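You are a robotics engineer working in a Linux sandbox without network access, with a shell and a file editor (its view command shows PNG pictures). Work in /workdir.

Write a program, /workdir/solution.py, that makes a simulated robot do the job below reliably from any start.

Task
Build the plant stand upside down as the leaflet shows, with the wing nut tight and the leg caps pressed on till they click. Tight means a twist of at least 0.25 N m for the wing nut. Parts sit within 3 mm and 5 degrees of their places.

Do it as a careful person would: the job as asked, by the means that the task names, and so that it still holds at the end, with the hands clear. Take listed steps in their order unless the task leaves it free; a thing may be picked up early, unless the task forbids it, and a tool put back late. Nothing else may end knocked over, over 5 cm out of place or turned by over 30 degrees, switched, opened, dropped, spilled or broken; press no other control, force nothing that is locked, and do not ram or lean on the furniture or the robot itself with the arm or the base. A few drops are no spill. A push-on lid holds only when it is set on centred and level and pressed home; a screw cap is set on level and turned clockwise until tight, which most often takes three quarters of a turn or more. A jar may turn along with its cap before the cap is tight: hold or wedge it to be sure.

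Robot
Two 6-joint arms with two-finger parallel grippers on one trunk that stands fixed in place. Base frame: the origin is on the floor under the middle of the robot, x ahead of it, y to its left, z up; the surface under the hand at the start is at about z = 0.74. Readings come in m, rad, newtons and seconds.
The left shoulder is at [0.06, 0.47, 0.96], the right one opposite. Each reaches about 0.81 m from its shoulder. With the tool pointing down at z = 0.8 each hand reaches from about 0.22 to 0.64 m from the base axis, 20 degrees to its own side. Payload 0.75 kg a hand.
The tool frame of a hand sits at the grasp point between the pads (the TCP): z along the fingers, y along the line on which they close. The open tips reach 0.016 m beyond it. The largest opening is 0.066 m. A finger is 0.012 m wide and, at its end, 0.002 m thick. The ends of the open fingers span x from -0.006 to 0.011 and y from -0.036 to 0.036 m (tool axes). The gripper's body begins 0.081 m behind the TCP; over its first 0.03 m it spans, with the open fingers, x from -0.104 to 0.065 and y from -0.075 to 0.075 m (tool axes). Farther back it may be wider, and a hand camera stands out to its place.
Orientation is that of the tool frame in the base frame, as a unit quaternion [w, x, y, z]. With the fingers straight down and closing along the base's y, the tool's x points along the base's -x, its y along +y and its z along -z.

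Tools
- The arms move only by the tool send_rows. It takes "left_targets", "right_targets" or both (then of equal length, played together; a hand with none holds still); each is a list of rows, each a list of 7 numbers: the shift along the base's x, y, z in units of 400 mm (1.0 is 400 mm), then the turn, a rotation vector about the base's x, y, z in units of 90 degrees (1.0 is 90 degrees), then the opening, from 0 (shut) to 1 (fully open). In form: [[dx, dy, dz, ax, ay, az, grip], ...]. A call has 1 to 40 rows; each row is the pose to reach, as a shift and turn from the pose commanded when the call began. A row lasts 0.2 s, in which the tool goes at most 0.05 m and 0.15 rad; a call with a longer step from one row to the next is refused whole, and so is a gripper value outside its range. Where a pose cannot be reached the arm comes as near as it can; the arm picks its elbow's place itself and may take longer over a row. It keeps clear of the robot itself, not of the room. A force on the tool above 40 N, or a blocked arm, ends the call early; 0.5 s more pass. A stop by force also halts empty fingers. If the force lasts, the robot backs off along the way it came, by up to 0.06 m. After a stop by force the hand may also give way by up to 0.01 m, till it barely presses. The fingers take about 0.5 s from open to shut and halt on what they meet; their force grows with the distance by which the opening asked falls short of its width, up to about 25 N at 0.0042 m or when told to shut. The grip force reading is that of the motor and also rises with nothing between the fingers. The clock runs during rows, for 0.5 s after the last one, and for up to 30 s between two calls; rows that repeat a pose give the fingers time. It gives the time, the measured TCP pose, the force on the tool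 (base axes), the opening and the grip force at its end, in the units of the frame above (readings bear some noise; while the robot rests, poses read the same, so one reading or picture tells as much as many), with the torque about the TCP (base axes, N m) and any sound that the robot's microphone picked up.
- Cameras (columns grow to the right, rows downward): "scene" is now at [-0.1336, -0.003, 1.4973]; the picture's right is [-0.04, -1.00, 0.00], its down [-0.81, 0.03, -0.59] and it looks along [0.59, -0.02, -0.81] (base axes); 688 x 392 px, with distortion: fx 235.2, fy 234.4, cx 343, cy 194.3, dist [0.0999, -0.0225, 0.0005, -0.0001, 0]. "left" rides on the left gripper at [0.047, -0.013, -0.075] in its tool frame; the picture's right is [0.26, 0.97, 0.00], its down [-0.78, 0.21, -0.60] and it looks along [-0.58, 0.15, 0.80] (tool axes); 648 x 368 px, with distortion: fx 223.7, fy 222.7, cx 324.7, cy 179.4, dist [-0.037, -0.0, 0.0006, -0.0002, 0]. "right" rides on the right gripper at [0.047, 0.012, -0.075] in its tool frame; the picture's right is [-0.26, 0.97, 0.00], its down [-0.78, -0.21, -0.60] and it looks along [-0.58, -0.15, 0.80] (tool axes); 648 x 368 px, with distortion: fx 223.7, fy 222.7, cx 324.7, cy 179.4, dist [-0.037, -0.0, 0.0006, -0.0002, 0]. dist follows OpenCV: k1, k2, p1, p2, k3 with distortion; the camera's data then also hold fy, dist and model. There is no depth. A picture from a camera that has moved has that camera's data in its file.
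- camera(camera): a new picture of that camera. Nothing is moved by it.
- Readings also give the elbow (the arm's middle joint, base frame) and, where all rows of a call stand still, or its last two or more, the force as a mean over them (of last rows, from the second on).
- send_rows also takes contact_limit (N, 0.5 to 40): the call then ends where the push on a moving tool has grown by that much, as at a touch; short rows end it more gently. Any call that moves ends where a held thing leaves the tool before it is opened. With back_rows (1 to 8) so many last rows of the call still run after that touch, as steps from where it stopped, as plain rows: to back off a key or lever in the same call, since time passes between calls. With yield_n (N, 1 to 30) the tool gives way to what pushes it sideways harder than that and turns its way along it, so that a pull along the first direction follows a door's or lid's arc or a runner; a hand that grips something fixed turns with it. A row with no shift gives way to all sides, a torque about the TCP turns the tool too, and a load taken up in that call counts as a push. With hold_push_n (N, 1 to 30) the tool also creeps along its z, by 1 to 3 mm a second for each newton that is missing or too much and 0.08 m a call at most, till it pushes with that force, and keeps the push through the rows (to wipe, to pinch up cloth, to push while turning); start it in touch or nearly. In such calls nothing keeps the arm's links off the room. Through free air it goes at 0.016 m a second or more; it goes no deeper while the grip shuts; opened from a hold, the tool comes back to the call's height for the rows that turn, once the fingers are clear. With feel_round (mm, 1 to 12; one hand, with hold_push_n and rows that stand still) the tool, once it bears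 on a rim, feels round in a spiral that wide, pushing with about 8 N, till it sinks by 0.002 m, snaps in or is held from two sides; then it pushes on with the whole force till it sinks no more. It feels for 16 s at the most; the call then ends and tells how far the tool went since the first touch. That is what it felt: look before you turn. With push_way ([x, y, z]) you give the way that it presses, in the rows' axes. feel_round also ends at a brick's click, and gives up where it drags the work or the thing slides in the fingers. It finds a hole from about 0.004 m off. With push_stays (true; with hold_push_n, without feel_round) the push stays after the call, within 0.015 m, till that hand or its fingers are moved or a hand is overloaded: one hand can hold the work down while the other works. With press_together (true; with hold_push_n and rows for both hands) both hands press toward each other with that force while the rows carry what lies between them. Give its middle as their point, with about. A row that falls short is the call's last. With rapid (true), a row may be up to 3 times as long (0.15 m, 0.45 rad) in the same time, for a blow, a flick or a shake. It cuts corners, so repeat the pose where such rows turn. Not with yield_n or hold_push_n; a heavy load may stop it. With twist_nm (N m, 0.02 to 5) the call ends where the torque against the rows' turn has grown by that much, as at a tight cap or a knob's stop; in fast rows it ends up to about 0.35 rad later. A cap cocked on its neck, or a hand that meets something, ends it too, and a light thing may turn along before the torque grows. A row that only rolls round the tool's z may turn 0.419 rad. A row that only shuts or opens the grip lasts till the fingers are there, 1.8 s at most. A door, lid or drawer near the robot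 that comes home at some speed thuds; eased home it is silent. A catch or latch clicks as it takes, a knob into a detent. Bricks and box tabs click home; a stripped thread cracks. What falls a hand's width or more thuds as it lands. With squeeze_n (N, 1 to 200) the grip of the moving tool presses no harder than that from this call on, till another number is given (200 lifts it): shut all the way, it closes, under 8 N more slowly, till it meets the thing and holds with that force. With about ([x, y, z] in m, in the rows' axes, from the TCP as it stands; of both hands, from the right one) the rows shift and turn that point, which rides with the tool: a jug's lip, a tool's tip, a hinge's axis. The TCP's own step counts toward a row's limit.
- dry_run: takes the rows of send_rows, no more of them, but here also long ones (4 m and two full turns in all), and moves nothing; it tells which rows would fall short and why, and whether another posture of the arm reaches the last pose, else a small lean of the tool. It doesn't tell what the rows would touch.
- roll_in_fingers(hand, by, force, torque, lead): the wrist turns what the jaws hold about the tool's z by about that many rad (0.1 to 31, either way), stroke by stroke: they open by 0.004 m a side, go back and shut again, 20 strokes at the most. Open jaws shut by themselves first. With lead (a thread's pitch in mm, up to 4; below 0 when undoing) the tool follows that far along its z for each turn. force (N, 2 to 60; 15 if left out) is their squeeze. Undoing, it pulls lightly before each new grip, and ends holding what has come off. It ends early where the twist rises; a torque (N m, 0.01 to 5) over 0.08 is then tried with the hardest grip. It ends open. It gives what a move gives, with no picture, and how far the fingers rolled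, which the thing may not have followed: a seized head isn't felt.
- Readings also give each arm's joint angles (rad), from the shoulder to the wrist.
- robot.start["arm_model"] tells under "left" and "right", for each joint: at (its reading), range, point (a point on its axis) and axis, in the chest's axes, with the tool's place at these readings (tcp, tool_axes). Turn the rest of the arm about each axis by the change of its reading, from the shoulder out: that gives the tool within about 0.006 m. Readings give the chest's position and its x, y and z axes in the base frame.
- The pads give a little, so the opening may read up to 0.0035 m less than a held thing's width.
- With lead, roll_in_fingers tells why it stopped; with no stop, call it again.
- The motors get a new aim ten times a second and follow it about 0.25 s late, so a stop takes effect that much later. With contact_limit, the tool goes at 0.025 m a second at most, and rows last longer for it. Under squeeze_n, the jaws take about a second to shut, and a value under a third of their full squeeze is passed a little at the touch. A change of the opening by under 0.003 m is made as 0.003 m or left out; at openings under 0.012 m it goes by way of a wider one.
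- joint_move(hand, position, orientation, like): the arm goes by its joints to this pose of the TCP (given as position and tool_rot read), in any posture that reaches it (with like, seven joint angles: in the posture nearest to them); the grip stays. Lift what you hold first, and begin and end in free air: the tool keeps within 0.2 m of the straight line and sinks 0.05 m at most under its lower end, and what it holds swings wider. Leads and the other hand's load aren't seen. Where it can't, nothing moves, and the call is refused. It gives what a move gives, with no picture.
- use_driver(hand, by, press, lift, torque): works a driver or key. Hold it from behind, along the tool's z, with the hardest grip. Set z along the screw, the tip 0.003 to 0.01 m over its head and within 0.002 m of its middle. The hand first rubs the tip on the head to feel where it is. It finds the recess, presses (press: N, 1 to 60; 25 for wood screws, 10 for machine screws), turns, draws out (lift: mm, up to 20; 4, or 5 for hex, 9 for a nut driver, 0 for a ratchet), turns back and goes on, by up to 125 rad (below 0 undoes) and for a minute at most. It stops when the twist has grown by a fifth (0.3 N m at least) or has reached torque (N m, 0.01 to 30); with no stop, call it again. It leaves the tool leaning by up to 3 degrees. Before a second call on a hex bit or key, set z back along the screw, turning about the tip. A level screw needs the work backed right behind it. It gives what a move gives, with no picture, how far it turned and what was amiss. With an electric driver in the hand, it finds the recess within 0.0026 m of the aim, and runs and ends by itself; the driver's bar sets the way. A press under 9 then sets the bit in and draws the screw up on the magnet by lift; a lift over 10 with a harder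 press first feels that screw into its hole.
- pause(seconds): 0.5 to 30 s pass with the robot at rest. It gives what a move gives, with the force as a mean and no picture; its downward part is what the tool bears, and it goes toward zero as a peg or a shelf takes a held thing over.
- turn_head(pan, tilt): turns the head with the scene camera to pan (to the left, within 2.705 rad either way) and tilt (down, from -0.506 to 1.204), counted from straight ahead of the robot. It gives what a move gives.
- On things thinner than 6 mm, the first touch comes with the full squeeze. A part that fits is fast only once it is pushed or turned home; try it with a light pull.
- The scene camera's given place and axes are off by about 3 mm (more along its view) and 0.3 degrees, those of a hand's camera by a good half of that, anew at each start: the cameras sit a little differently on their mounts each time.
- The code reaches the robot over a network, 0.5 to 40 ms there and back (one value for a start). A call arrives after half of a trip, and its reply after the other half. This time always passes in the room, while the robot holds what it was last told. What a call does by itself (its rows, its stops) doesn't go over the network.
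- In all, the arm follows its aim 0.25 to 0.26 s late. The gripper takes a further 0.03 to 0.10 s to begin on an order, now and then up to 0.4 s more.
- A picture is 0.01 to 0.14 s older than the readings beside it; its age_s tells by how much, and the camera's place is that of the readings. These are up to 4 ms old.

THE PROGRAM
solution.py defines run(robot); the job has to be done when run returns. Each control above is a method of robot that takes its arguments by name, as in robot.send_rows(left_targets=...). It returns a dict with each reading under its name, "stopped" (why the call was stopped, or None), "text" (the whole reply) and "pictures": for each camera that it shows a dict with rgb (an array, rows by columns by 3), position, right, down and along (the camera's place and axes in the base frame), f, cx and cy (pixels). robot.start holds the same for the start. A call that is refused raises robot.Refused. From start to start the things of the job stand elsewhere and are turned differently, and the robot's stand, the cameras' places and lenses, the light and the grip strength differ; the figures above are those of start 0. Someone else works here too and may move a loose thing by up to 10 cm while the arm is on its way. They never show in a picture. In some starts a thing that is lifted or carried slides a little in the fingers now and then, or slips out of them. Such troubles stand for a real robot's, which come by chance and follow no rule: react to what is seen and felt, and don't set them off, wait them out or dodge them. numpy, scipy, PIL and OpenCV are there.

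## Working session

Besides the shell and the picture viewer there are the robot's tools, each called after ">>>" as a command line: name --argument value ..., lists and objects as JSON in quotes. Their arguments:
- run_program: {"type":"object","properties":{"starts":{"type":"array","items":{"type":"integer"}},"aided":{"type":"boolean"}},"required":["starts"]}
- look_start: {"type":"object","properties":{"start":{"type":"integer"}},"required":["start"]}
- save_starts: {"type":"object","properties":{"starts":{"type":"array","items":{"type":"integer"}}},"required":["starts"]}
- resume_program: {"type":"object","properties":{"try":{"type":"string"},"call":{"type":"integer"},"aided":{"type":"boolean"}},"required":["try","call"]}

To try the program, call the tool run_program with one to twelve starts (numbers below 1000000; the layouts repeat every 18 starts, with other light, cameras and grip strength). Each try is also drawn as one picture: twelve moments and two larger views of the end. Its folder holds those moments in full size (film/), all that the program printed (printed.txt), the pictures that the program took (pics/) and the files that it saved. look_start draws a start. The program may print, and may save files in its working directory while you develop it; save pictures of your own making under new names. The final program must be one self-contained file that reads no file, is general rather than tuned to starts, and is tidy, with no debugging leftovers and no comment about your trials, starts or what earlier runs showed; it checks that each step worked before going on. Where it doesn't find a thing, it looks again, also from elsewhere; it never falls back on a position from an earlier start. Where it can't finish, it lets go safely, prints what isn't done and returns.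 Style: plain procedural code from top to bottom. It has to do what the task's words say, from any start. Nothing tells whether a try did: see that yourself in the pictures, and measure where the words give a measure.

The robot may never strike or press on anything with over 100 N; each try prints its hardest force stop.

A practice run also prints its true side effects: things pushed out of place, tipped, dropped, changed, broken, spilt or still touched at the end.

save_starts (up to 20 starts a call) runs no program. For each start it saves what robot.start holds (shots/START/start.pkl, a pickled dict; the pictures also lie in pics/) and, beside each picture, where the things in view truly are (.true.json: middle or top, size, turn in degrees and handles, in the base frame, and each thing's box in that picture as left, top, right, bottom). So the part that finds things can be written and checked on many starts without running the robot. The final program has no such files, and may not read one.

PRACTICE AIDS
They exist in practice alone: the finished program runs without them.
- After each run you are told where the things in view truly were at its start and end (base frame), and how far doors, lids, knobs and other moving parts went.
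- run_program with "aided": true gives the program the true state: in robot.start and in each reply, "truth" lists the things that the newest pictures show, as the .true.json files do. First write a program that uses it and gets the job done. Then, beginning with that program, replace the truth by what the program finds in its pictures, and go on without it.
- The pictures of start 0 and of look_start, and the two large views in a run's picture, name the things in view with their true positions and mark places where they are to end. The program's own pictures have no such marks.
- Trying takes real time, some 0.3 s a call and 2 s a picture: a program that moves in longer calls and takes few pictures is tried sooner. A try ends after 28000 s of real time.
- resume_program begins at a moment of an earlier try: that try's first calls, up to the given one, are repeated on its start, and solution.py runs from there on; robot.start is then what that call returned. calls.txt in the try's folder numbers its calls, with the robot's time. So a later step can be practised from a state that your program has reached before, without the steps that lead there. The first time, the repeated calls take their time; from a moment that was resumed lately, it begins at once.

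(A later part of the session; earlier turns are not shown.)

```bash
cd /workdir; cat src/p1*.py src/p2*.py
```

```text
"""Build the plant stand upside down: four legs, clamp disc, wing nut, four leg caps.

The parts are found by fitting their edges to the pictures. The arms are soft and read
some degrees off, so each is first calibrated on the oak top, and every part is then
steered to its place by the camera of the hand that holds it.
Poses are 4 x 4 matrices; lengths are in metres and angles in radians.
"""
import cv2
import numpy as np
from scipy.spatial.transform import Rotation

HANDS = ("left", "right")
OTHER_HAND = {"left": "right", "right": "left"}
TABLE = 0.74
UP = np.array([0.0, 0.0, 1.0])


# ---------------------------------------------------------------- poses

def rotation(vector):
    return Rotation.from_rotvec(vector).as_matrix()


def rotation_vector(matrix):
    return Rotation.from_matrix(matrix).as_rotvec()


def about(axis, angle):
    """Rotation about x, y or z (0, 1, 2); the angle may be an array."""
    angle = np.asarray(angle, float)
    i, j = (axis + 1) % 3, (axis + 2) % 3
    matrix = np.zeros(angle.shape + (3, 3))
    matrix[..., axis, axis] = 1
    matrix[..., i, i] = matrix[..., j, j] = np.cos(angle)
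    matrix[..., j, i] = np.sin(angle)
    matrix[..., i, j] = -np.sin(angle)
    return matrix


def frame(matrix, position):
    matrix, position = np.asarray(matrix, float), np.asarray(position, float)
    pose = np.zeros(np.broadcast_shapes(matrix.shape[:-2], position.shape[:-1]) + (4, 4))
    pose[..., :3, :3], pose[..., :3, 3], pose[..., 3, 3] = matrix, position, 1
    return pose


def upright(x, y, z, yaw=0.0):
    return frame(about(2, yaw), (x, y, z))


def inverse(pose):
    return np.linalg.inv(pose)


def apply(pose, points):
    return points @ np.swapaxes(pose[..., :3, :3], -1, -2) + pose[..., None, :3, 3]


def shifted(pose, shift):
    return frame(pose[..., :3, :3], pose[..., :3, 3] + shift)


def nudged(pose, step):
    """The pose after a shift and a turn (six numbers) in its own axes."""
    return pose @ frame(rotation(step[3:]), step[:3])


def difference(pose, other):
    """The shift and turn, in the pose's own axes, that lead to the other pose."""
    change = inverse(pose) @ other
    return np.r_[change[:3, 3], rotation_vector(change[:3, :3])]


def yaw_of(pose):
    return np.arctan2(pose[1, 0] - pose[0, 1], pose[0, 0] + pose[1, 1])


def tilt_of(pose):
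    return np.arccos(np.clip(pose[2, 2], -1, 1))


def levelled(pose, height):
    return upright(pose[0, 3], pose[1, 3], height, yaw_of(pose))


def place_of(pose, point):
    return (pose[..., :3, :3] @ np.asarray(point, float)[..., None])[..., 0] + pose[..., :3, 3]


def turned(pose, yaw, point):
    """The pose after a turn about the vertical through one of its points."""
    pivot = place_of(pose, point)
    return shifted(upright(0, 0, 0, yaw) @ shifted(pose, -pivot), pivot)


def apart(pose, other):
    return np.linalg.norm(pose[:2, 3] - other[:2, 3])


def wrapped(angle, period=2 * np.pi):
    return (angle + period / 2) % period - period / 2


def pointing_down(yaw, pitch=0.0):
    """Tool axes with the fingers down, then pitched so that they point toward the yaw."""
    return about(2, yaw) @ about(1, -np.asarray(pitch)) @ np.diag([-1.0, 1.0, -1.0])


# ---------------------------------------------------------------- arm kinematics

SHOULDER = {"left": np.array([0.06, 0.47, 0.96]), "right": np.array([0.06, -0.47, 0.96])}
JOINT_SIGNS = {"left": np.array([-1, 1, 1, -1, 1, -1]), "right": np.ones(6)}
UPPER_ARM, ELBOW_BEND = np.hypot(0.3, 0.05955), np.arctan2(0.05955, 0.3)
FOREARM, HAND_LENGTH = 0.3, 0.1997
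JOINT_LOW = np.array([-2.2, -1.2, 0.55, -2.6, 0.2, -2.98])
JOINT_HIGH = np.array([2.2, 1.19, 2.9, 2.6, 2.15, 2.98])


def forward(hand, joints):
    """Tool pose for joint angles (last axis)."""
    q = np.moveaxis(joints, -1, 0)
    waist = about(2, q[0])
    fore = waist @ about(1, q[1] + q[2])
    axes = fore @ about(2, q[3]) @ about(1, q[4]) @ about(2, q[5])
    wrist = SHOULDER[hand] + UPPER_ARM * (waist @ about(1, q[1] + ELBOW_BEND))[..., 2] + FOREARM * fore[..., 2]
    return frame(axes, wrist + HAND_LENGTH * axes[..., 2])


def wrist_of(pose):
    return pose[..., :3, 3] - HAND_LENGTH * pose[..., :3, 2]


def backward(hand, pose):
    """Joint angles for a tool pose, elbow up; a pose too far away gives the stretched arm."""
    wrist = wrist_of(pose) - SHOULDER[hand]
    span = np.clip(np.linalg.norm(wrist, axis=-1), 0.05, UPPER_ARM + FOREARM - 1e-3)
    waist = np.arctan2(wrist[..., 1], wrist[..., 0])
    slope = np.arctan2(np.hypot(wrist[..., 0], wrist[..., 1]), wrist[..., 2])
    upper = slope - np.arccos((UPPER_ARM ** 2 + span ** 2 - FOREARM ** 2) / (2 * UPPER_ARM * span))
    fore = slope + np.arccos((FOREARM ** 2 + span ** 2 - UPPER_ARM ** 2) / (2 * FOREARM * span))
    rest = np.swapaxes(about(2, waist) @ about(1, fore), -1, -2) @ pose[..., :3, :3]
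    return np.stack([waist, upper - ELBOW_BEND, fore - upper + ELBOW_BEND,
                     np.arctan2(rest[..., 1, 2], rest[..., 0, 2]),
                     np.arccos(np.clip(rest[..., 2, 2], -1, 1)),
                     np.arctan2(rest[..., 2, 1], -rest[..., 2, 0])], -1)


def reachable(arm, poses, spare=0.0):
    """Whether the joints can take these tool poses with some radians to spare."""
    readings = backward(arm["hand"], poses) - arm["offsets"]
    return np.all((readings > JOINT_LOW + spare) & (readings < JOINT_HIGH - spare), axis=-1)


def varied(joints):
    """The joint angles, followed by six copies with one joint turned by 0.1 mrad."""
    return joints[..., None, :] + np.vstack([np.zeros(6), 1e-4 * np.eye(6)])


# ---------------------------------------------------------------- shapes of the parts
# A model has edge points, convex solids that hide edges, and boxes to keep clear of.
# An edge point is a row of: place (3), direction (3), radius, outward way of a bevel (3).

TOP_HALF, TOP_THICK, POST_AT, POST_HEIGHT = 0.118, 0.02, 0.097, 0.12
PIN_HEIGHT, STUD_HEIGHT, PLATE_THICK = 0.012, 0.028, 0.002
HUB_HEIGHT, CAP_HEIGHT = 0.0157, 0.0207


def straight_edge(start, end, spacing, outward=(0, 0, 0), bevel=0.0):
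    start, end, outward = np.array(start, float), np.array(end, float), np.array(outward, float)
    length = np.linalg.norm(end - start)
    count = max(1, round(length / spacing))
    places = start + (np.arange(count)[:, None] + 0.5) / count * (end - start) - bevel * outward
    rest = np.r_[(end - start) / length, bevel, outward / max(1, np.linalg.norm(outward))]
    return np.c_[places, np.tile(rest, (count, 1))]


def round_edge(x, y, z, radius, count):
    angle = (np.arange(count) + 0.5) * 2 * np.pi / count
    return np.c_[x + radius * np.cos(angle), y + radius * np.sin(angle), np.full(count, z),
                 -np.sin(angle), np.cos(angle), np.zeros((count, 5))]


def rod_outline(x, y, low, high, radius, spacing, high_radius=None):
    side = straight_edge((x, y, low), (x, y, high), spacing)
    side[:, 6] = np.interp(side[:, 2], (low, high), (radius, high_radius or radius))
    return np.vstack([side, side * [1, 1, 1, 1, 1, 1, -1, 1, 1, 1]])


def block_edges(half, low, high, spacing, bevel, low_spacing):
    edges = []
    for turn in about(2, np.arange(4) * np.pi / 2):
        inner = half - bevel
        edges += [straight_edge(turn @ (half, -inner, high), turn @ (half, inner, high), spacing, turn @ (1, 0, 1), bevel),
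                  straight_edge(turn @ (half, -inner, low), turn @ (half, inner, low), low_spacing, turn @ (1, 0, -1), bevel),
                  straight_edge(turn @ (half, half, low + bevel), turn @ (half, half, high - bevel), spacing, turn @ (1, 1, 0), bevel)]
    return edges


def prism(outline, low, high):
    """Planes (normal, distance) of an upright prism over a convex, anticlockwise outline."""
    outline = np.array(outline, float)
    side = np.roll(outline, -1, 0) - outline
    normal = side[:, ::-1] * [1, -1] / np.linalg.norm(side, axis=1)[:, None]
    return np.vstack([np.c_[normal, np.zeros(len(side)), (normal * outline).sum(1)], [0, 0, 1, high], [0, 0, -1, -low]])


def box_solid(box):
    x0, x1, y0, y1, low, high = box
    return prism([(x0, y0), (x1, y0), (x1, y1), (x0, y1)], low, high)


def round_solid(radius, low, high):
    return prism(round_edge(0, 0, 0, radius, 20)[:, :2], low, high)


def centred_box(half_x, half_y, low, high):
    return -half_x, half_x, -half_y, half_y, low, high


def box_points(box, spacing):
    """Points on the faces of a box."""
    axes = [np.linspace(a, b, 1 + int(np.ceil((b - a) / spacing))) for a, b in zip(box[::2], box[1::2])]
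    grid = np.stack(np.meshgrid(*axes), -1).reshape(-1, 3)
    return grid[((grid == box[::2]) | (grid == box[1::2])).any(1)]


def make_model(edges, solids, boxes, period=0.0, middle=(0, 0, 0)):
    """The period is the turn about z after which the part looks the same."""
    points = np.vstack([box_points(box, 0.02) for box in boxes]) if boxes else None
    return dict(edges=np.vstack(edges), solids=solids, boxes=boxes, points=points, period=period, middle=np.array(middle, float))


def top_model():
    """Origin in the middle of the upper face."""
    slab = centred_box(TOP_HALF, TOP_HALF, -TOP_THICK, 0)
    edges = block_edges(TOP_HALF, -TOP_THICK, 0, 0.005, 0.002, 0.01)
    edges += [rod_outline(0, 0, 0.002, 0.026, 0.0049, 0.003), round_edge(0, 0, 0.0003, 0.011, 20),
              round_edge(0, 0, STUD_HEIGHT, 0.004, 10)]
    boxes = [slab, centred_box(0.005, 0.005, 0, STUD_HEIGHT)]
    for turn in about(2, np.arange(4) * np.pi / 2):
        for side in (-0.021, 0.021):
            x, y, _ = turn @ (POST_AT, side, 0)
            edges += [rod_outline(x, y, 0.001, 0.009, 0.0024, 0.002), round_edge(x, y, 0, 0.0024, 4)]
            boxes.append((x - 0.003, x + 0.003, y - 0.003, y + 0.003, 0, PIN_HEIGHT))
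    return make_model(edges, [box_solid(slab), round_solid(0.0049, 0, STUD_HEIGHT)], boxes, np.pi / 2)


def leg_model():
    """Origin under the middle of the post, rails along x and y."""
    half, end, rail, plate, cut, spacing, fine = 0.008, 0.088, 0.015, 0.082, 0.066, 0.0037, 0.0001
    edges = []
    for k, turn in enumerate(about(2, np.arange(4) * np.pi / 2)):
        edges += [straight_edge(turn @ (half, -0.007, POST_HEIGHT), turn @ (half, 0.007, POST_HEIGHT), 0.0028, turn @ (1, 0, 1), 0.001),
                  straight_edge(turn @ (half, half, 0.001 if k == 2 else 0.02), turn @ (half, half, 0.118), spacing, turn @ (1, 1, 0), 0.001)]
    wing = np.vstack([straight_edge((-half, -half, 0), (end, -half, 0), spacing, (0, -1, -1), fine),
                      straight_edge((0.011, -half, rail), (end, -half, rail), spacing, (0, -1, 1), fine),
                      straight_edge((0.012, half, rail), (end, half, rail), spacing, (0, 1, 1), fine),
                      straight_edge((end, -half, rail), (end, half, rail), spacing, (1, 0, 1), fine),
                      straight_edge((end, -half, 0), (end, half, 0), spacing, (1, 0, -1), fine),
                      straight_edge((end, -half, 0), (end, -half, rail), spacing, (1, -1, 0), fine),
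                      straight_edge((end, half, 0), (end, half, rail), spacing, (1, 1, 0), fine),
                      straight_edge((plate, 0.011, PLATE_THICK), (plate, cut, PLATE_THICK), spacing),
                      round_edge(0.076, 0, rail, 0.0028, 8)])
    edges += [wing, wing[:, [1, 0, 2, 4, 3, 5, 6, 8, 7, 9]],
              straight_edge((plate, cut, PLATE_THICK), (cut, plate, PLATE_THICK), spacing)]
    bars = [centred_box(half, half, 0, POST_HEIGHT), (-half, end, -half, half, 0, rail), (-half, half, -half, end, 0, rail)]
    sheet = prism([(0, 0), (plate, 0), (plate, cut), (cut, plate), (0, plate)], 0, PLATE_THICK)
    boxes = bars + [(0, plate, 0, cut, 0, PLATE_THICK), (0, cut, cut, plate, 0, PLATE_THICK)]
    return make_model(edges, [box_solid(bar) for bar in bars] + [sheet], boxes, 2 * np.pi, (0.036, 0.036, 0.005))


def disc_model():
    rim, thick, hub = 0.048, 0.003, 0.0145
    edges = [round_edge(0, 0, thick, rim, 72), round_edge(0, 0, 0, rim, 36), round_edge(0, 0, HUB_HEIGHT, hub, 28),
             round_edge(0, 0, thick, hub, 20), rod_outline(0, 0, thick, HUB_HEIGHT, hub, 0.003),
             round_edge(0, 0, HUB_HEIGHT, 0.0055, 16)]
    boxes = [centred_box(0.046, 0.026, 0, thick), centred_box(0.026, 0.046, 0, thick), centred_box(0.013, 0.013, 0, HUB_HEIGHT)]
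    return make_model(edges, [round_solid(rim, 0, thick), round_solid(hub, 0, HUB_HEIGHT)], boxes)


def nut_model():
    """Wings along x."""
    foot, head, height, half = 0.0104, 0.0086, 0.012, 0.002
    edges = [round_edge(0, 0, height, head, 24), round_edge(0, 0, height, 0.005, 16), round_edge(0, 0, 0, foot, 20),
             rod_outline(0, 0, 0, height, foot, 0.002, head)]
    solids = [round_solid(head, 0, height), round_solid(foot - 0.0007, 0, 0.004)]
    wing = [(0.0112, 0.001), (0.0213, 0.0112), (0.0255, 0.0165), (0.0238, 0.023), (0.0205, 0.0246), (0.0143, 0.0235), (0.008, 0.012)]
    for side in (1, -1):
        for (x0, z0), (x1, z1) in zip(wing, wing[1:]):
            edges += [straight_edge((side * x0, y, z0), (side * x1, y, z1), 0.0022) for y in (-half, half)]
        solids.append(prism(wing, -half, half)[:, [0, 2, 1, 3]] * [side, 1, 1, 1])
    boxes = [centred_box(0.01, 0.01, 0, height), centred_box(0.0255, half, 0.008, 0.0246)]
    return make_model(edges, solids, boxes, np.pi, (0, 0, 0.01))


def cap_model():
    box = centred_box(0.0115, 0.0115, 0, CAP_HEIGHT)
    mouth = [straight_edge(turn @ (0.0085, -0.0085, 0), turn @ (0.0085, 0.0085, 0), 0.002) for turn in about(2, np.arange(4) * np.pi / 2)]
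    edges = block_edges(0.0115, 0, CAP_HEIGHT, 0.002, 0.0002, 0.002) + mouth
    return make_model(edges, [box_solid(box)], [box], np.pi / 2, (0, 0, CAP_HEIGHT / 2))


def box_corners(box):
    return np.stack(np.meshgrid(box[:2], box[2:4], box[4:]), -1).reshape(-1, 3)


def placed_model(model, pose):
    """The model of a part in the frame of the stand."""
    axes, edges = pose[:3, :3].T, model["edges"]
    edges = np.c_[apply(pose, edges[:, :3]), edges[:, 3:6] @ axes, edges[:, 6], edges[:, 7:] @ axes]
    solids = [np.c_[planes[:, :3] @ axes, planes[:, 3] + planes[:, :3] @ axes @ pose[:3, 3]] for planes in model["solids"]]
    corners = [apply(pose, box_corners(box)) for box in model["boxes"]]
    return dict(model, edges=edges, solids=solids, boxes=[tuple(np.c_[box.min(0), box.max(0)].ravel()) for box in corners])


def joined_model(model, part):
    return dict(model, edges=np.vstack([model["edges"], part["edges"]]), solids=model["solids"] + part["solids"],
                boxes=model["boxes"] + part["boxes"])


def lying(kind, axis, angle):
    """The pose of a part tipped about its x or y, with its lowest point at height zero."""
    axes = about(axis, angle)
    return frame(axes, -UP * (MODELS[kind]["edges"][:, :3] @ axes[2]).min() * (angle != 0))


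MODELS = dict(top=top_model(), leg=leg_model(), disc=disc_model(), nut=nut_model(), cap=cap_model())
RESTS = dict(top=[np.eye(4)], leg=[np.eye(4)] + [lying("leg", axis, angle) for axis in (0, 1) for angle in (-0.2, 0.2)],
             disc=[np.eye(4), lying("disc", 0, 0.2)], nut=[np.eye(4), lying("nut", 0, 1.9)],
             cap=[np.eye(4), lying("cap", 0, np.pi / 2), lying("cap", 0, np.pi)])
SEATS = [upright(0, 0, 0, k * np.pi / 2) @ upright(-POST_AT, -POST_AT, 0) for k in range(4)]


# ---------------------------------------------------------------- shape of the gripper, in the tool frame

TIP = np.array([0.004, 0.0, 0.016])
CAMERA_MOUNT = {"left": frame(rotation([-0.5436, -0.4175, 1.2641]), (0.047, -0.0124, -0.0757)),
                "right": frame(rotation([-0.4472, -0.5823, 1.7594]), (0.047, 0.0126, -0.0758))}
FULL_OPENING = 0.066
FINGER_BLADE = np.array([(0.0092, 0, 0.016), (-0.0012, 0, 0.016), (0.0215, 0.0267, -0.0456), (-0.0276, 0.0069, -0.0669),
                         (-0.0276, 0.0272, -0.0669), (0.0201, 0.004, -0.0493)])
FINGER_KNUCKLE = np.array([(0.0201 + 0.0078 * np.cos(a), y, -0.0493 + 0.0078 * np.sin(a))
                           for a in np.radians(np.arange(0, 360, 30)) for y in (0.004, 0.0262)]
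                          + [(-0.0276, 0.0069, -0.0669), (0.013, 0.0272, -0.0779)])
BODY_POINTS = np.vstack([box_points((-0.05, 0.065, -0.075, 0.075, -0.13, -0.081), 0.025),
                         box_points((-0.104, -0.06, -0.03, 0.03, -0.13, -0.081), 0.025),
                         box_points((-0.035, 0.035, -0.035, 0.035, -0.23, -0.16), 0.035)])


def both_fingers(points, opening):
    one = np.array(points) + (0, opening / 2, 0)
    return one, one * (1, -1, 1)


def finger_model(opening):
    corners = [(0.0185, 0.02, -0.0302), (0.0092, 0, 0.016), (-0.0012, 0, 0.0159), (-0.0206, 0.0051, -0.04)]
    edges = [straight_edge(a, b, 0.002) for finger in both_fingers(corners, opening) for a, b in zip(finger, finger[1:])]
    return make_model(edges, [], [])


def gripper_points(opening):
    end = np.array([(-0.002, 0, 0.016), (-0.002, 0.002, 0.016), (0.01, 0, 0.016), (0.01, 0.002, 0.016)])
    root = np.array([(-0.028, 0.007, -0.06), (-0.028, 0.03, -0.06), (0.028, 0.004, -0.06), (0.028, 0.03, -0.06)])
    finger = np.vstack([end + share * (root - end) for share in np.linspace(0, 1, 8)])
    return np.vstack(both_fingers(finger, opening) + (BODY_POINTS,))
```

```bash
cd /workdir; cat src/p3*.py src/p4*.py
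```

```text
# ---------------------------------------------------------------- fitting models to pictures

def colour_step(change):
    grey = change.mean(-1)
    return np.sqrt(grey ** 2 + 3 * ((change - grey[..., None]) ** 2).sum(-1))


def make_view(picture, pose=None):
    """A picture with its lens, the camera's pose, and the pixels that show nothing of use."""
    if pose is None:
        axes = np.array([picture["right"], picture["down"], picture["along"]]).T
        pose = frame(Rotation.from_matrix(axes).as_matrix(), picture["position"])
    image = cv2.GaussianBlur(np.asarray(picture["rgb"], np.float32), (0, 0), 0.6)
    return dict(image=image, grain=np.median(colour_step(np.diff(image[::4], axis=1))), pose=pose,
                focal=np.array([picture["f"], picture["fy"]]), centre=np.array([picture["cx"], picture["cy"]]),
                dist=np.array(picture["dist"], float), blind=np.zeros(image.shape[:2], bool))


def project(view, points):
    depth = np.maximum(points[..., 2], 1e-3)
    x, y = points[..., 0] / depth, points[..., 1] / depth
    k1, k2, p1, p2 = view["dist"][:4]
    r2 = np.minimum(x * x + y * y, 3.5)
    gain = 1 + k1 * r2 + k2 * r2 * r2
    bent = np.stack([x * gain + 2 * p1 * x * y + p2 * (r2 + 2 * x * x), y * gain + p1 * (r2 + 2 * y * y) + 2 * p2 * x * y], -1)
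    return bent * view["focal"] + view["centre"]


def sample(image, pixels):
    flat = pixels.reshape(-1, 2).astype(np.float32)
    padded = np.vstack([flat, np.zeros((-len(flat) % 512, 2), np.float32)]).reshape(-1, 512, 2)
    values = cv2.remap(image, padded, None, cv2.INTER_LINEAR, borderMode=cv2.BORDER_REPLICATE)
    return values.reshape((-1,) + image.shape[2:])[:len(flat)].reshape(pixels.shape[:-1] + image.shape[2:])


def outline_mask(view, point_sets):
    """The pixels inside the convex outline of any of these sets of points (camera frame)."""
    mask = np.zeros(view["blind"].shape, np.uint8)
    for points in point_sets:
        corners = np.clip(project(view, points) * 8, -16000, 16000).astype(np.int32)
        cv2.fillConvexPoly(mask, cv2.convexHull(corners), 1, shift=3)
    return mask


def finger_mask(view, mount, opening):
    pieces = both_fingers(FINGER_BLADE, opening) + both_fingers(FINGER_KNUCKLE, opening)
    mask = outline_mask(view, [apply(inverse(mount), piece) for piece in pieces])
    return cv2.dilate(mask, np.ones((7, 7), np.uint8)) > 0


def edge_places(edges, eye):
    """Where the edges appear from the eye: rods and bevels show their outline. Also which of them are
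    distinct: a broad bevel before a face seen nearly edge on is too easily taken for its far edge."""
    side = np.cross(edges[:, 3:6], eye - edges[:, :3])
    side /= np.linalg.norm(side, axis=1)[:, None] + 1e-12
    outward = edges[:, 7:]
    across = (side * outward).sum(1)
    way = np.where((np.abs(across) < 0.707)[:, None], outward, side * np.sign(across)[:, None])
    distinct = (edges[:, 6] < 0.0015) | (np.abs(across) < 0.5) | (np.abs(across) >= 0.707)
    return edges[:, :3] + np.where(outward.any(1)[:, None], way, side) * edges[:, 6:7], distinct


def hidden(points, eye, solids, shrink=0.0006):
    covered = np.zeros(len(points), bool)
    for planes in solids:
        rate = (eye - points) @ planes[:, :3].T
        rate[np.abs(rate) < 1e-12] = 1e-12
        meet = (planes[:, 3] - shrink - points @ planes[:, :3].T) / rate
        covered |= np.maximum(np.where(rate < 0, meet, 0).max(1), 0) < np.minimum(np.where(rate > 0, meet, 1).min(1), 1)
    return covered


def in_sight(view, points, others):
    """Which points (camera frame) are in the picture and behind neither a finger nor another thing."""
    pixels = project(view, points)
    height, width = view["blind"].shape
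    seen = (points[:, 2] > 0.02) & np.all((pixels > 2) & (pixels < (width - 3, height - 3)), axis=1)
    seen[seen] = ~view["blind"][pixels[seen, 1].astype(int), pixels[seen, 0].astype(int)]
    for solids, pose in others:
        back = inverse(pose)
        seen[seen] = ~hidden(apply(back, points[seen]), back[:3, 3], solids, -0.001)
    return seen


def visible_edges(view, model, pose, others=()):
    """Model points, pixels and picture normals of the edges in sight; poses are in the camera frame."""
    eye = inverse(pose)[:3, 3]
    points, distinct = edge_places(model["edges"], eye)
    seen = distinct & in_sight(view, apply(pose, points), others)
    seen[seen] = ~hidden(points[seen], eye, model["solids"])
    points, ways = points[seen], model["edges"][seen, 3:6]
    placed = apply(pose, points)
    pixels = project(view, placed)
    along = project(view, apply(pose, points + 1e-4 * ways)) - pixels
    length = np.linalg.norm(along, axis=1)
    keep = length > 0.25e-4 * view["focal"][0] / placed[:, 2]
    return points[keep], pixels[keep], along[keep][:, ::-1] * [-1, 1] / length[keep, None]


def nearest_edges(view, pixels, normals, spread):
    """Offset and strength of the likeliest edge along each normal."""
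    reach = 2 * int(2 * spread + 1) + 2
    steps = np.arange(-reach, reach + 1) * 0.5
    sideways = np.array([-1.0, 0.0, 1.0])[:, None] * (normals[:, None, None, ::-1] * [1, -1])
    colours = sample(view["image"], pixels[:, None, None] + steps[:, None, None] * normals[:, None, None] + sideways).mean(2)
    strength = (colour_step(colours[:, 2:] - colours[:, :-2]) - view["grain"]) / (colours.mean((1, 2))[:, None] * 0.5 + 20)
    before, here, after = strength[:, :-2], strength[:, 1:-1], strength[:, 2:]
    peak = (here > before) & (here >= after) & (here > 0.015)
    offset = np.where(peak, steps[2:-2] + 0.25 * (before - after) / np.minimum(before - 2 * here + after, -1e-9), 0)
    strength = np.where(peak, here, 0)
    best = np.arange(len(pixels)), (np.minimum(strength, 0.6) * np.exp(-0.5 * (offset / spread) ** 2)).argmax(1)
    return offset[best], strength[best]


def edge_slopes(view, pose, points, normals):
    """How each edge moves in the picture with a nudge of the pose."""
    placed = apply(pose, points)
    pixels = project(view, placed)
    shift = np.stack([((project(view, placed + 1e-5 * pose[:3, k]) - pixels) * normals).sum(1) / 1e-5 for k in range(3)], 1)
    return np.c_[shift, np.cross(points, shift)]


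def trust(*spreads):
    return np.diag(1 / np.array(spreads, float) ** 2)


def refine(view, model, pose, prior, others=(), spreads=(6, 4, 2.5, 1.5, 1, 1), expected=None):
    """Pull a model's pose (camera frame) onto the edges; the prior holds it to the expected pose."""
    expected = pose if expected is None else expected
    for spread in spreads:
        points, pixels, normals = visible_edges(view, model, pose, others)
        if len(points) < 8:
            return dict(pose=expected, count=0, share=0.0, weight=np.zeros((6, 6)))
        offset, strength = nearest_edges(view, pixels, normals, spread)
        slopes = edge_slopes(view, pose, points, normals)
        pull, step = prior @ difference(expected, pose), np.zeros(6)
        for width in (2 * spread, spread, 0.6 * spread, 0.6 * spread):
            weights = np.minimum(strength / 0.2, 1) / (1 + ((offset - slopes @ step) / width) ** 2) ** 2 / max(0.5, spread / 4) ** 2
            weight = slopes.T @ (slopes * weights[:, None])
            step = np.linalg.solve(weight + prior, slopes.T @ (weights * offset) - pull)
        pose = nudged(pose, step)
    met = (np.abs(offset - slopes @ step) < 1) & (strength > 0.025)
    return dict(pose=pose, count=int(met.sum()), share=met.mean(), weight=weight)


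def edge_maps(view, blur):
    """Blurred edge strength of the picture, one map for each of eight directions."""
    if blur not in view:
        grey = view["image"].mean(2)
        layers = np.dstack([grey, (view["image"] - grey[..., None]) * 1.73])
        dx, dy = cv2.Sobel(layers, cv2.CV_32F, 1, 0) / 8, cv2.Sobel(layers, cv2.CV_32F, 0, 1) / 8
        xx, xy, yy = (dx * dx).sum(2), (dx * dy).sum(2), (dy * dy).sum(2)
        angle = 0.5 * np.arctan2(2 * xy, xx - yy)
        strength = np.clip((np.sqrt(xx + yy) / (cv2.GaussianBlur(grey, (0, 0), 2) * 0.5 + 20) - 0.03) / 0.2, 0, 1)
        strength[view["blind"]] = 0
        maps = [blur * cv2.GaussianBlur((strength * np.cos(angle - k * np.pi / 8) ** 8).astype(np.float32), (0, 0), blur) for k in range(8)]
        maps = np.array([layer - 0.7 * cv2.GaussianBlur(layer, (0, 0), 3 * blur + 3) for layer in maps])
        maps[:, view["blind"]] = maps[:, [0, -1]] = maps[:, :, [0, -1]] = 0
        view[blur] = maps
    return view[blur]


def sweep(view, model, pose, span, yaws, blur=2):
    """Slide and turn a model over the table round a pose; gives the poses that meet most edges, best first."""
    maps, back = edge_maps(view, blur), inverse(view["pose"])
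    step = 1.3 * blur * np.linalg.norm(pose[:3, 3] - view["pose"][:3, 3]) / view["focal"][0]
    line = np.arange(-np.ceil(span / step), np.ceil(span / step) + 1) * step
    shifts = np.stack(np.meshgrid(line, line, [0]), -1).reshape(-1, 3)
    edges, found = model["edges"][::max(1, len(model["edges"]) // 200)], []
    for yaw in yaws:
        trial = turned(pose, yaw, model["middle"])
        seen = back @ trial
        eye = inverse(seen)[:3, 3]
        points, distinct = edge_places(edges, eye)
        free = distinct & ~hidden(points, eye, model["solids"])
        placed = apply(seen, points[free])
        along = project(view, apply(seen, points[free] + 1e-4 * edges[free, 3:6])) - project(view, placed)
        direction = np.round(np.arctan2(along[:, 0], -along[:, 1]) / (np.pi / 8)).astype(int) % 8
        pixels = np.rint(project(view, placed + (shifts @ back[:3, :3].T)[:, None]))
        pixels = np.clip(pixels, 0, (maps.shape[2] - 1, maps.shape[1] - 1)).astype(int)
        scores = maps[direction, pixels[..., 1], pixels[..., 0]].sum(1) / max(1, free.sum())
        found.append((scores.max(), shifted(trial, shifts[scores.argmax()])))
    return [trial for _, trial in sorted(found, key=lambda entry: -entry[0])]


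# ---------------------------------------------------------------- moving an arm
# "offsets" turn the joint readings into true angles. Gravity and friction leave each joint
# short of its aim, so the aim leads by as much; "bias" is what experience adds to that for
# either way of turning. "burden" is a mass at a place in the tool frame, below zero for a push.

LINK_MASSES = (0.53, 0.54, 0.21)
FRICTION = np.array([2.6, 11.3, 6.0, 1.9, 3.4, 3.0]) * 1e-3
LOAD_FRICTION = np.array([0.0, 1.8, 0.4, 0.6, 0.3, 0.0]) * 1e-3
SOFTNESS = np.array([23.0, 5.3, 3.1, 17.7, 8.1, 84.0]) * 1e-3
SHOULDER_STRENGTH = 8.3
NO_BURDEN = (0.0, np.zeros(3))


class Setback(Exception):
    """A step did not work and has to be taken up afresh."""


def take_readings(job, reply):
    """The joint angles are coarse, so they are touched up to agree with the tool's position."""
    for hand in HANDS:
        joints = np.delete(reply[hand + "_joint angles"], 2) * JOINT_SIGNS[hand]
        places = forward(hand, varied(joints))[:, :3, 3]
        slopes = (places[1:] - places[0]) / 1e-4
        touch_up = slopes @ np.linalg.solve(slopes.T @ slopes + 0.05 * np.eye(3), reply[hand + "_position"] - places[0])
        job[hand].update(joints=joints + np.clip(touch_up, -0.0015, 0.0015), opening=reply[hand + "_opening"],
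                         twist=abs(reply[hand + "_wrist_torque"][2]))
        job[hand].update(force=np.array(reply.get(hand + "_mean force", reply[hand + "_ft_force"])), torque=np.array(reply[hand + "_wrist_torque"]), raw=joints)  #D
    job["heard"] += "".join(line for line in reply["text"].splitlines() if line.startswith("heard"))
    job["calls"] = job.get("calls", -1) + 1  #D
    for line in reply["text"].split("\n"):  #D
        if not line.startswith(("time", "left_", "right_", "left joints", "right joints", "chest", "head", "stops so far")): note("TEXT", line)  #D


def true_joints(arm):
    return arm["joints"] + arm["offsets"]


def tool_pose(arm):
    return forward(arm["hand"], true_joints(arm))


def gravity_torque(hand, joints, burden):
    joints = varied(joints)
    poses = forward(hand, joints)
    moment = (LINK_MASSES[0] * UPPER_ARM * np.cos(joints[..., 1] + ELBOW_BEND) + LINK_MASSES[1] * wrist_of(poses)[..., 2]
              + LINK_MASSES[2] * poses[..., 2, 3] + burden[0] * place_of(poses, burden[1])[..., 2])
    return 9.81 * (moment[..., :1] - moment[..., 1:]) / 1e-4


def overloaded(hand, joints, burden):
    """Whether the shoulder is too weak to rise in this posture; it can still hold and sink."""
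    return gravity_torque(hand, joints, burden)[..., 1] > SHOULDER_STRENGTH


def aim_for(arm, joints, sides):
    """The aim that brings the joints to these true angles from the given sides, or rests them there."""
    torque = gravity_torque(arm["hand"], joints, arm["burden"])
    down, up = arm["bias"]
    aim = (joints - arm["offsets"] - SOFTNESS * torque + (up + down) / 2
           + sides * (FRICTION + LOAD_FRICTION * np.abs(torque) + (up - down) / 2))
    return np.clip(aim, JOINT_LOW - 0.02, JOINT_HIGH + 0.025)


def take_charge(job, arm):
    """Command the arm to stay where it is, so that its aim is known."""
    aim, hand = aim_for(arm, true_joints(arm), 0), arm["hand"]
    pose = forward(hand, aim)
    try:
        take_readings(job, job["robot"].joint_move(
            hand=hand, position=pose[:3, 3].tolist(), like=np.insert(aim * JOINT_SIGNS[hand], 2, 0).tolist(),
            orientation=np.roll(Rotation.from_matrix(pose[:3, :3]).as_quat(), 1).tolist()))
        arm["aim"] = aim
    except job["robot"].Refused as refusal:
        note("REFUSED", refusal)  #D
        arm["aim"] = arm["joints"]


def send_aims(job, arm, aims, pace=0.025):
    """Run the arm through these joint aims, at most pace metres a row."""
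    hand, track = arm["hand"], [arm["aim"]]
    for aim in aims:
        step = difference(*forward(hand, np.array([track[-1], aim])))
        count = int(1 + max(np.linalg.norm(step[:3]) / pace, np.linalg.norm(step[3:]) / 0.12, np.abs(aim - track[-1]).max() / 0.14))
        track += list(np.linspace(track[-1], aim, count + 1)[1:])
    for first in range(1, len(track), 40):
        part = np.array(track[first:first + 40])
        origin, poses = forward(hand, arm["aim"]), forward(hand, part)
        rows = np.c_[(poses[:, :3, 3] - origin[:3, 3]) / 0.4, rotation_vector(poses[:, :3, :3] @ origin[:3, :3].T) / (np.pi / 2),
                     np.full(len(part), arm["grip"])]
        reply = job["robot"].send_rows(**{hand + "_targets": rows.tolist()})
        take_readings(job, reply)
        arm["aim"] = part[-1]
        if reply["stopped"]:
            if arm["opening"] < 0.004:
                arm["burden"] = NO_BURDEN
            take_charge(job, arm)
            raise Setback("the %s arm was stopped: %s" % (hand, reply["stopped"]))


def follow(job, arm, track, pace=0.025, free=True):
    """Move through these true joint angles and rest there. A joint that starts or turns back
    first takes up its slack. A move through free air improves the bias."""
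    last, sides, aims = true_joints(arm), np.zeros(6), []
    for joints in track:
        ways = np.where(np.abs(joints - last) > 4e-4, np.sign(joints - last), sides)
        if not aims or np.any(ways[1:3] != sides[1:3]):
            aims.append(aim_for(arm, last, ways))
        aims.append(aim_for(arm, joints, ways))
        last, sides = joints, ways
    send_aims(job, arm, aims + aims[-1:] * 2 + [aim_for(arm, last, 0)], pace)
    short = last - true_joints(arm)
    if free and np.abs(short).max() > 0.05:
        note("short", short)  #D
        take_charge(job, arm)
        raise Setback("the %s arm fell short of its goal" % arm["hand"])
    if free:
        arm["bias"] = np.clip(arm["bias"] + 0.5 * np.clip(short, -0.008, 0.008) * [sides < 0, sides > 0], -0.015, 0.015)
    LAGS.append((arm["hand"], arm["burden"][0], free, len(track), sides, short))  #D


def glide(job, arm, goal, pace=0.02, free=True):
    """Move the tool in a straight line."""
    start = tool_pose(arm)
    step = difference(start, goal)
    count = int(1 + max(np.linalg.norm(step[:3]) / 0.012, np.linalg.norm(step[3:]) / 0.1))
    track = backward(arm["hand"], np.array([nudged(start, step * share) for share in np.linspace(0, 1, count + 1)[1:]]))
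    if np.abs(np.diff(np.vstack([true_joints(arm), track]), axis=0)).max() > 1:
        raise Setback("the %s wrist would have to turn over" % arm["hand"])
    follow(job, arm, np.clip(track, JOINT_LOW + arm["offsets"], JOINT_HIGH + arm["offsets"]), pace, free)


def steer(job, arm, goal, focus, height_spread=0.0006, tilt_spread=0.008, free=True):
    """One small move that brings the focus (tool frame) to its goal with as few joints as will do."""
    hand, joints = arm["hand"], true_joints(arm)
    poses = forward(hand, varied(joints))
    errors = np.c_[place_of(goal, focus) - place_of(poses, focus), rotation_vector(goal[:3, :3] @ np.swapaxes(poses[:, :3, :3], 1, 2))]
    errors /= (0.0002, 0.0002, height_spread, tilt_spread, tilt_spread, 0.003)
    slopes = (errors[0] - errors[1:]).T / 1e-4
    spreads = np.array([0.02, 0.012, 0.03, 0.02, 0.04, 0.08])
    while True:
        step = np.linalg.solve(slopes.T @ slopes + trust(*spreads), slopes.T @ errors[0])
        worth = np.abs(step) / 0.0008
        worth[(arm["joints"] + step < JOINT_LOW - 0.01) & (step < 0)] = 0
        if step[1] < 0 and overloaded(hand, joints, arm["burden"]):
            worth[1] = 0
        worth[spreads < 1e-6] = 1
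        if worth.min() >= 1:
            break
        spreads[worth.argmin()] = 1e-7
    follow(job, arm, [joints + step], 0.02, free)


def settle(job, arm, goal, focus=TIP, within=0.001, free=True):
    """Close in on a pose by the joint readings."""
    for _ in range(4):
        pose = tool_pose(arm)
        error, turn = place_of(goal, focus) - place_of(pose, focus), rotation_vector(goal[:3, :3] @ pose[:3, :3].T)
        if np.linalg.norm(error * (1, 1, 0.4)) < within and np.linalg.norm(turn * (1, 1, 5)) < 30 * within:
            break
        steer(job, arm, goal, focus, free=free)


def set_opening(job, arm, opening):
    grip = min(1.0, opening / FULL_OPENING)
    if grip != arm["grip"]:
        arm["grip"] = grip
        send_aims(job, arm, [arm["aim"]] * 4)
```

```bash
cd /workdir; cat src/p5*.py src/p6*.py
```

```text
# ---------------------------------------------------------------- keeping clear
# A block is a list of boxes with a pose.

TRUNK = ([(-0.3, 0.14, -0.6, 0.6, 0.0, 0.95)], np.eye(4))


def obstacles(job, without=()):
    blocks = job["fixtures"] + [TRUNK]
    for thing in job["things"]:
        if all(thing is not other for other in without):
            blocks = blocks + (thing["zone"] if thing["pose"] is None else [(thing["model"]["boxes"], thing["pose"])])
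    return blocks


def clearance(blocks, points):
    """For each set of points (sets, points, 3), the distance to the nearest box, up to 5 cm."""
    gap = np.full(len(points), 0.05)
    low, high = points.min(1) - 0.05, points.max(1) + 0.05
    for boxes, pose in blocks:
        boxes = np.array(boxes)
        first, last = boxes[:, ::2].min(0), boxes[:, 1::2].max(0)
        middle, half = place_of(pose, (first + last) / 2), np.abs(pose[:3, :3]) @ (last - first) / 2
        sets = np.flatnonzero(np.all((high > middle - half) & (low < middle + half), axis=1))
        local = apply(inverse(pose), points[sets])
        near = np.all((local > first - 0.05) & (local < last + 0.05), axis=-1)
        local, distance = local[near], 0.05
        for box in boxes:
            outside = np.maximum(box[::2] - local, local - box[1::2])
            distance = np.minimum(distance, np.linalg.norm(np.maximum(outside, 0), axis=1) + np.minimum(outside.max(1), 0))
        np.minimum.at(gap, sets[np.nonzero(near)[0]], distance)
    return gap


def room(blocks, poses, points):
    """Clearance of points that ride with the tool, from the table too."""
    placed = apply(poses, points)
    return np.minimum(clearance(blocks, placed), placed[..., 2].min(1) - TABLE)


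def hand_points(arm):
    points = gripper_points(max(arm["opening"], arm["grip"] * FULL_OPENING))
    return np.vstack([points, apply(arm["hold"], arm["load"]["model"]["points"])]) if arm["load"] else points


def route(arm, start, goal, height, side, timing):
    """Joint angles along a way that rises, swings round the shoulder by a point to one side, and sinks."""
    hand, shoulder = arm["hand"], SHOULDER[arm["hand"]]
    ends = forward(hand, np.array([start, goal]))[:, :3, 3] - shoulder
    share = np.linspace(0, 1, 25)
    across = np.interp(share, (0.12, 0.88), (0, 1))
    bearing = np.interp(across, (0, 1), np.arctan2(ends[:, 1], ends[:, 0]))
    places = np.interp(across, (0, 1), np.hypot(ends[:, 0], ends[:, 1]))[:, None] * about(2, bearing)[..., 0]
    places += np.interp(across, (0, 0.4, 0.6, 1), (0, 1, 1, 0))[:, None] * side
    if height < 0:
        places[:, 2] = np.interp(share, (0.2, 0.45, 0.55, 0.8), (ends[0, 2], *[ends[:, 2].min()] * 2, ends[1, 2]))
    else:
        places[:, 2] = np.interp(share, (0, 0.12, 0.88, 1), (ends[0, 2], *[ends[:, 2].max() + height] * 2, ends[1, 2]))
    axes = forward(hand, start + np.interp(share, timing, (0, 1))[:, None] * (goal - start))[:, :3, :3]
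    wrists = places - HAND_LENGTH * axes[..., 2]
    longest = np.linalg.norm(wrist_of(forward(hand, JOINT_LOW + arm["offsets"])) - shoulder)
    radius = np.linalg.norm(wrists[:, :2], axis=1)
    wrists[:, :2] *= (np.clip(radius, 0.2, np.sqrt(np.maximum(longest ** 2 - wrists[:, 2] ** 2, 0.04))) / radius)[:, None]
    track = backward(hand, frame(axes, shoulder + wrists + HAND_LENGTH * axes[..., 2]))
    track[0], track[-1] = start, goal
    return track


def drivable(arm, track):
    readings, steps = track[1:-1] - arm["offsets"], np.diff(track, axis=0)
    if np.abs(steps).max() > 1.6 or np.any((readings < JOINT_LOW - 0.02) | (readings > JOINT_HIGH + 0.02)):
        return False
    return arm["burden"][0] < 0.3 or np.minimum(steps[:, 1], 0) @ overloaded(arm["hand"], track[:-1], arm["burden"]) > -0.012


def find_way(job, arm, goal):
    """The cheapest way with room to spare, or else the roomiest, with the share of room it lacks. A load is carried low."""
    hand, blocks, points = arm["hand"], obstacles(job, [arm["load"]]), hand_points(arm)
    start, end = true_joints(arm), backward(hand, goal)
    sides = [np.zeros(3)] + [reach * about(2, angle)[:, 0] for reach in (0.06, 0.13) for angle in np.arange(8) * np.pi / 4]
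    options = [(max(height, -0.01) * (3 if arm["load"] else 0.3) + np.linalg.norm(side) + 0.01 * k, height, side, timing)
               for height in (-1, 0, 0.015, 0.035, 0.07, 0.11, 0.15, 0.2) for side in sides
               for k, timing in enumerate([(0.12, 0.88), (0.42, 0.58), (0.12, 0.4), (0.6, 0.88)])]
    ends = room(blocks, forward(hand, np.array([start, end])), points)
    best = (-0.75, None)
    for _, height, side, timing in sorted(options, key=lambda option: option[0]):
        track = route(arm, start, end, height, side, timing)
        if not drivable(arm, track):
            continue
        for count in (9, 25, 97):
            steps = np.linspace(0, len(track) - 1, count)
            poses = forward(hand, np.array([np.interp(steps, np.arange(len(track)), joint) for joint in track.T]).T)
            gone = np.linalg.norm(poses[:, None, :3] - poses[[0, -1], :3], axis=2) @ (0.05, 0.05, 0.05, 1)
            wanted = np.minimum((ends - 0.003 + 0.15 * gone).min(1), 0.012 if arm["load"] else 0.025)
            spare = ((room(blocks, poses, points) - wanted) / np.maximum(wanted, 0.008)).min()
            if spare <= best[0]:
                break
        else:
            best = (spare, track)
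            if spare >= 0:
                break
    if best[0] < 0: note("tight way", hand, round(best[0], 2))  #D
    return best


def travel(job, arm, goal):
    """Go to a pose round whatever is in the way, with the other arm parked."""
    if not job[OTHER_HAND[arm["hand"]]]["parked"]:
        park(job, job[OTHER_HAND[arm["hand"]]])
    spare, track = find_way(job, arm, goal)
    if spare < -0.3 and not arm["load"] and not arm["parked"]:
        park(job, arm)
        spare, track = find_way(job, arm, goal)
    drive(job, arm, track)


def among_legs(job, arm, track):
    """Whether a way leads low past a loose leg, which the hand could knock over if it has been moved."""
    points = apply(forward(arm["hand"], np.array(track)), hand_points(arm)).reshape(-1, 3)
    points = points[points[:, 2] < TABLE + POST_HEIGHT + 0.005]
    return len(points) > 0 and any(np.linalg.norm(points[:, :2] - leg["pose"][:2, 3], axis=1).min() < 0.1
                                   for leg in loose(job, "leg") if leg is not arm["load"])


def drive(job, arm, track):
    """Follow a way; among loose legs, a stretch at a time and with a look round after each."""
    if track is None:
        raise Setback("there is no free way for the %s arm" % arm["hand"])
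    kept = [track[0]]
    for joints in track[1:-1]:
        if np.abs(joints - kept[-1]).max() > 0.02:
            kept.append(joints)
    kept, done, arm["parked"] = kept + [track[-1]], 0, False
    gone = np.r_[0, np.cumsum(np.linalg.norm(np.diff(forward(arm["hand"], np.array(kept))[:, :3, 3], axis=0), axis=1))]
    for k in range(1, len(kept) - 1):
        if gone[k] > gone[done] + 0.11 and gone[k] < gone[-1] - 0.04 and arm["burden"][0] < 0.3 and among_legs(job, arm, kept[k:k + 7]):
            follow(job, arm, kept[done + 1:k + 1], 0.025 if arm["load"] else 0.04)
            watch(job, hand_view(job, arm))
            watch(job, scene_view(job, clear=False))
            done = k
    follow(job, arm, kept[done + 1:], 0.025 if arm["load"] else 0.04)


def park(job, arm):
    """Fold the arm beside its shoulder, out of the scene camera's view."""
    if not arm["parked"]:
        outward = np.sign(SHOULDER[arm["hand"]][1]) * 0.55
        goal = frame(pointing_down(outward), SHOULDER[arm["hand"]] + about(2, outward) @ (0.25, 0, 0.06))
        drive(job, arm, find_way(job, arm, goal)[1])
        arm["parked"] = True


# ---------------------------------------------------------------- looking at known things

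def hand_view(job, arm):
    picture = job["robot"].camera(camera=arm["hand"])["pictures"][arm["hand"]]
    view = make_view(picture, tool_pose(arm) @ arm["mount"])
    view["blind"] = finger_mask(view, arm["mount"], arm["opening"])
    record(job, arm, picture)  #D
    return view


def scene_view(job, clear=True):
    for hand in HANDS if clear else ():
        park(job, job[hand])
    picture = job["robot"].camera(camera="scene")["pictures"]["scene"]
    record(job, None, picture)  #D
    return make_view(picture)


def calibrate_mount(arm, picture):
    """Find where the camera sits on the gripper from the outlines of the fingers."""
    arm["lens"] = make_view(picture)
    fit = refine(arm["lens"], finger_model(arm["opening"]), inverse(CAMERA_MOUNT[arm["hand"]]),
                 trust(0.0015, 0.0015, 0.002, 0.003, 0.003, 0.003), spreads=(8, 6, 4, 2.5, 1.5, 1))
    note("mount", round(fit["share"], 2))  #D
    if fit["share"] > 0.7:
        arm["mount"] = inverse(fit["pose"])
    return fit["share"] > 0.7


def neighbours(job, view, thing):
    """The other things, in the camera frame, as far as they can hide this one."""
    back, others = inverse(view["pose"]), []
    for other in job["things"]:
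        holders = [job[hand] for hand in HANDS if job[hand]["load"] is other]
        pose = tool_pose(holders[0]) @ holders[0]["hold"] if holders else other["pose"]
        if other is not thing and pose is not None:
            others.append((other["model"]["solids"][other["kind"] == "top":], back @ pose))
    return others


def resting_prior(pose, slack):
    """A thing at rest may be shifted and turned, but its height and tilt are nearly known."""
    axes = np.kron(np.eye(2), pose[:3, :3])
    return axes.T @ trust(0.02, 0.02, 0.003 * slack, 0.012 * slack, 0.012 * slack, 0.2) @ axes


def fit_resting(job, view, thing, pose, slack=1.0, model=None):
    """Fit a thing that rests near this pose; the result is in the base frame."""
    fit = refine(view, model or thing["model"], inverse(view["pose"]) @ pose, resting_prior(pose, slack), neighbours(job, view, thing))
    return dict(fit, pose=view["pose"] @ fit["pose"])


def convincing(fit):
    return fit["share"] > (0.58 if fit["count"] > 180 else 0.66) and fit["count"] >= 25


def merit(fit):
    return fit["share"] ** 2 * fit["count"]


def search_near(job, view, thing, pose, span, turn, slack=1.0):
    """The best fit within this distance and turn of a pose."""
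    yaws = np.linspace(-turn, turn, 1 + 2 * int(np.ceil(turn / (0.04 if thing["kind"] == "top" else 0.1))))
    return max((fit_resting(job, view, thing, trial, slack) for trial in sweep(view, thing["model"], pose, span, yaws)[:3]), key=merit)


def viewpoints(job, arm, target, distance, lowest):
    """Tool poses within reach from which the camera sees the target past the fingers."""
    yaw, heading, lean = np.meshgrid(np.arange(16) * np.pi / 8, (-0.6, 0, 0.6), (0, 0.25, 0.5, 0.75, 1.0))
    outward = np.arctan2(*(target - SHOULDER[arm["hand"]])[1::-1]) + heading.ravel()
    axes = pointing_down(outward, lean.ravel()) @ about(2, yaw.ravel())
    poses = frame(axes, target - axes @ (arm["mount"][:3, 3] + distance * np.array([-0.26, 0, 0.966])))
    poses = poses[reachable(arm, poses, 0.08) & (poses[:, 2, 3] > lowest)]
    return poses[room(obstacles(job), poses, gripper_points(FULL_OPENING)) > 0.03] if len(poses) else poses


def solve_offsets(arm, sightings, top_pose):
    """The joint offsets and the top's place that best explain the sightings, and the worst misfit."""
    def misfits(values):
        top = nudged(top_pose, np.r_[values[6:8], 0, 0, 0, values[8]])
        errors = []
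        for joints, seen in sightings:
            read, true = forward(arm["hand"], joints + values[:6]), top @ inverse(seen) @ inverse(arm["mount"])
            errors += [(true[:3, 3] - read[:3, 3]) / 0.0015, difference(read, true)[3:] / 0.005]
        return np.concatenate(errors + [values / (0.01, 0.02, 0.02, 0.02, 0.03, 0.07, 0.006, 0.006, 0.012)])

    values = np.zeros(9)
    for _ in range(4):
        errors = misfits(values)
        slopes = np.array([misfits(values + step) - errors for step in 1e-5 * np.eye(9)]).T / 1e-5
        values = values - np.linalg.lstsq(slopes, errors, rcond=None)[0]
    return values[:6], nudged(top_pose, np.r_[values[6:8], 0, 0, 0, values[8]]), np.abs(misfits(values)).max()


def calibrate_arm(job, arm):
    """Look at the top from several postures and work out by how much the joints read wrong."""
    top, sightings = job["top"], []
    arm["offsets"], first_pose = np.zeros(6), top["pose"]
    poses = np.concatenate([viewpoints(job, arm, top["pose"][:3, 3], distance, 0.9) for distance in (0.26, 0.32, 0.38)])
    joints = backward(arm["hand"], poses)
    scaled = joints * (2, 2, 1, 1, 1, 0.5)
    chosen = [(np.abs(joints[:, [3, 5]]).sum(1) - joints[:, 4] + job["chance"].random(len(poses))).argmin()]
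    while len(chosen) < 5:
        chosen.append(np.linalg.norm(scaled[:, None] - scaled[chosen], axis=2).min(1).argmax())
    for k in chosen[:1] + sorted(chosen[1:], key=lambda k: joints[k, 5]):
        if not reachable(arm, poses[k]):
            continue
        travel(job, arm, poses[k])
        view = hand_view(job, arm)
        fit = search_near(job, view, top, top["pose"], 0.045, 0.16, slack=6)
        note("  calib", fit["count"], round(fit["share"], 2), end=" ")  #D
        if convincing(fit):
            sightings.append((arm["joints"], inverse(view["pose"]) @ fit["pose"]))
            arm["offsets"], top["pose"], misfit = solve_offsets(arm, sightings, first_pose)
            note(round(misfit, 1), mm(arm["offsets"]))  #D
    if len(sightings) < 3 or misfit > 6:
        arm["offsets"], top["pose"] = np.zeros(6), None
        raise Setback("the top is not where it was")
    arm["calibrated"] = True
```

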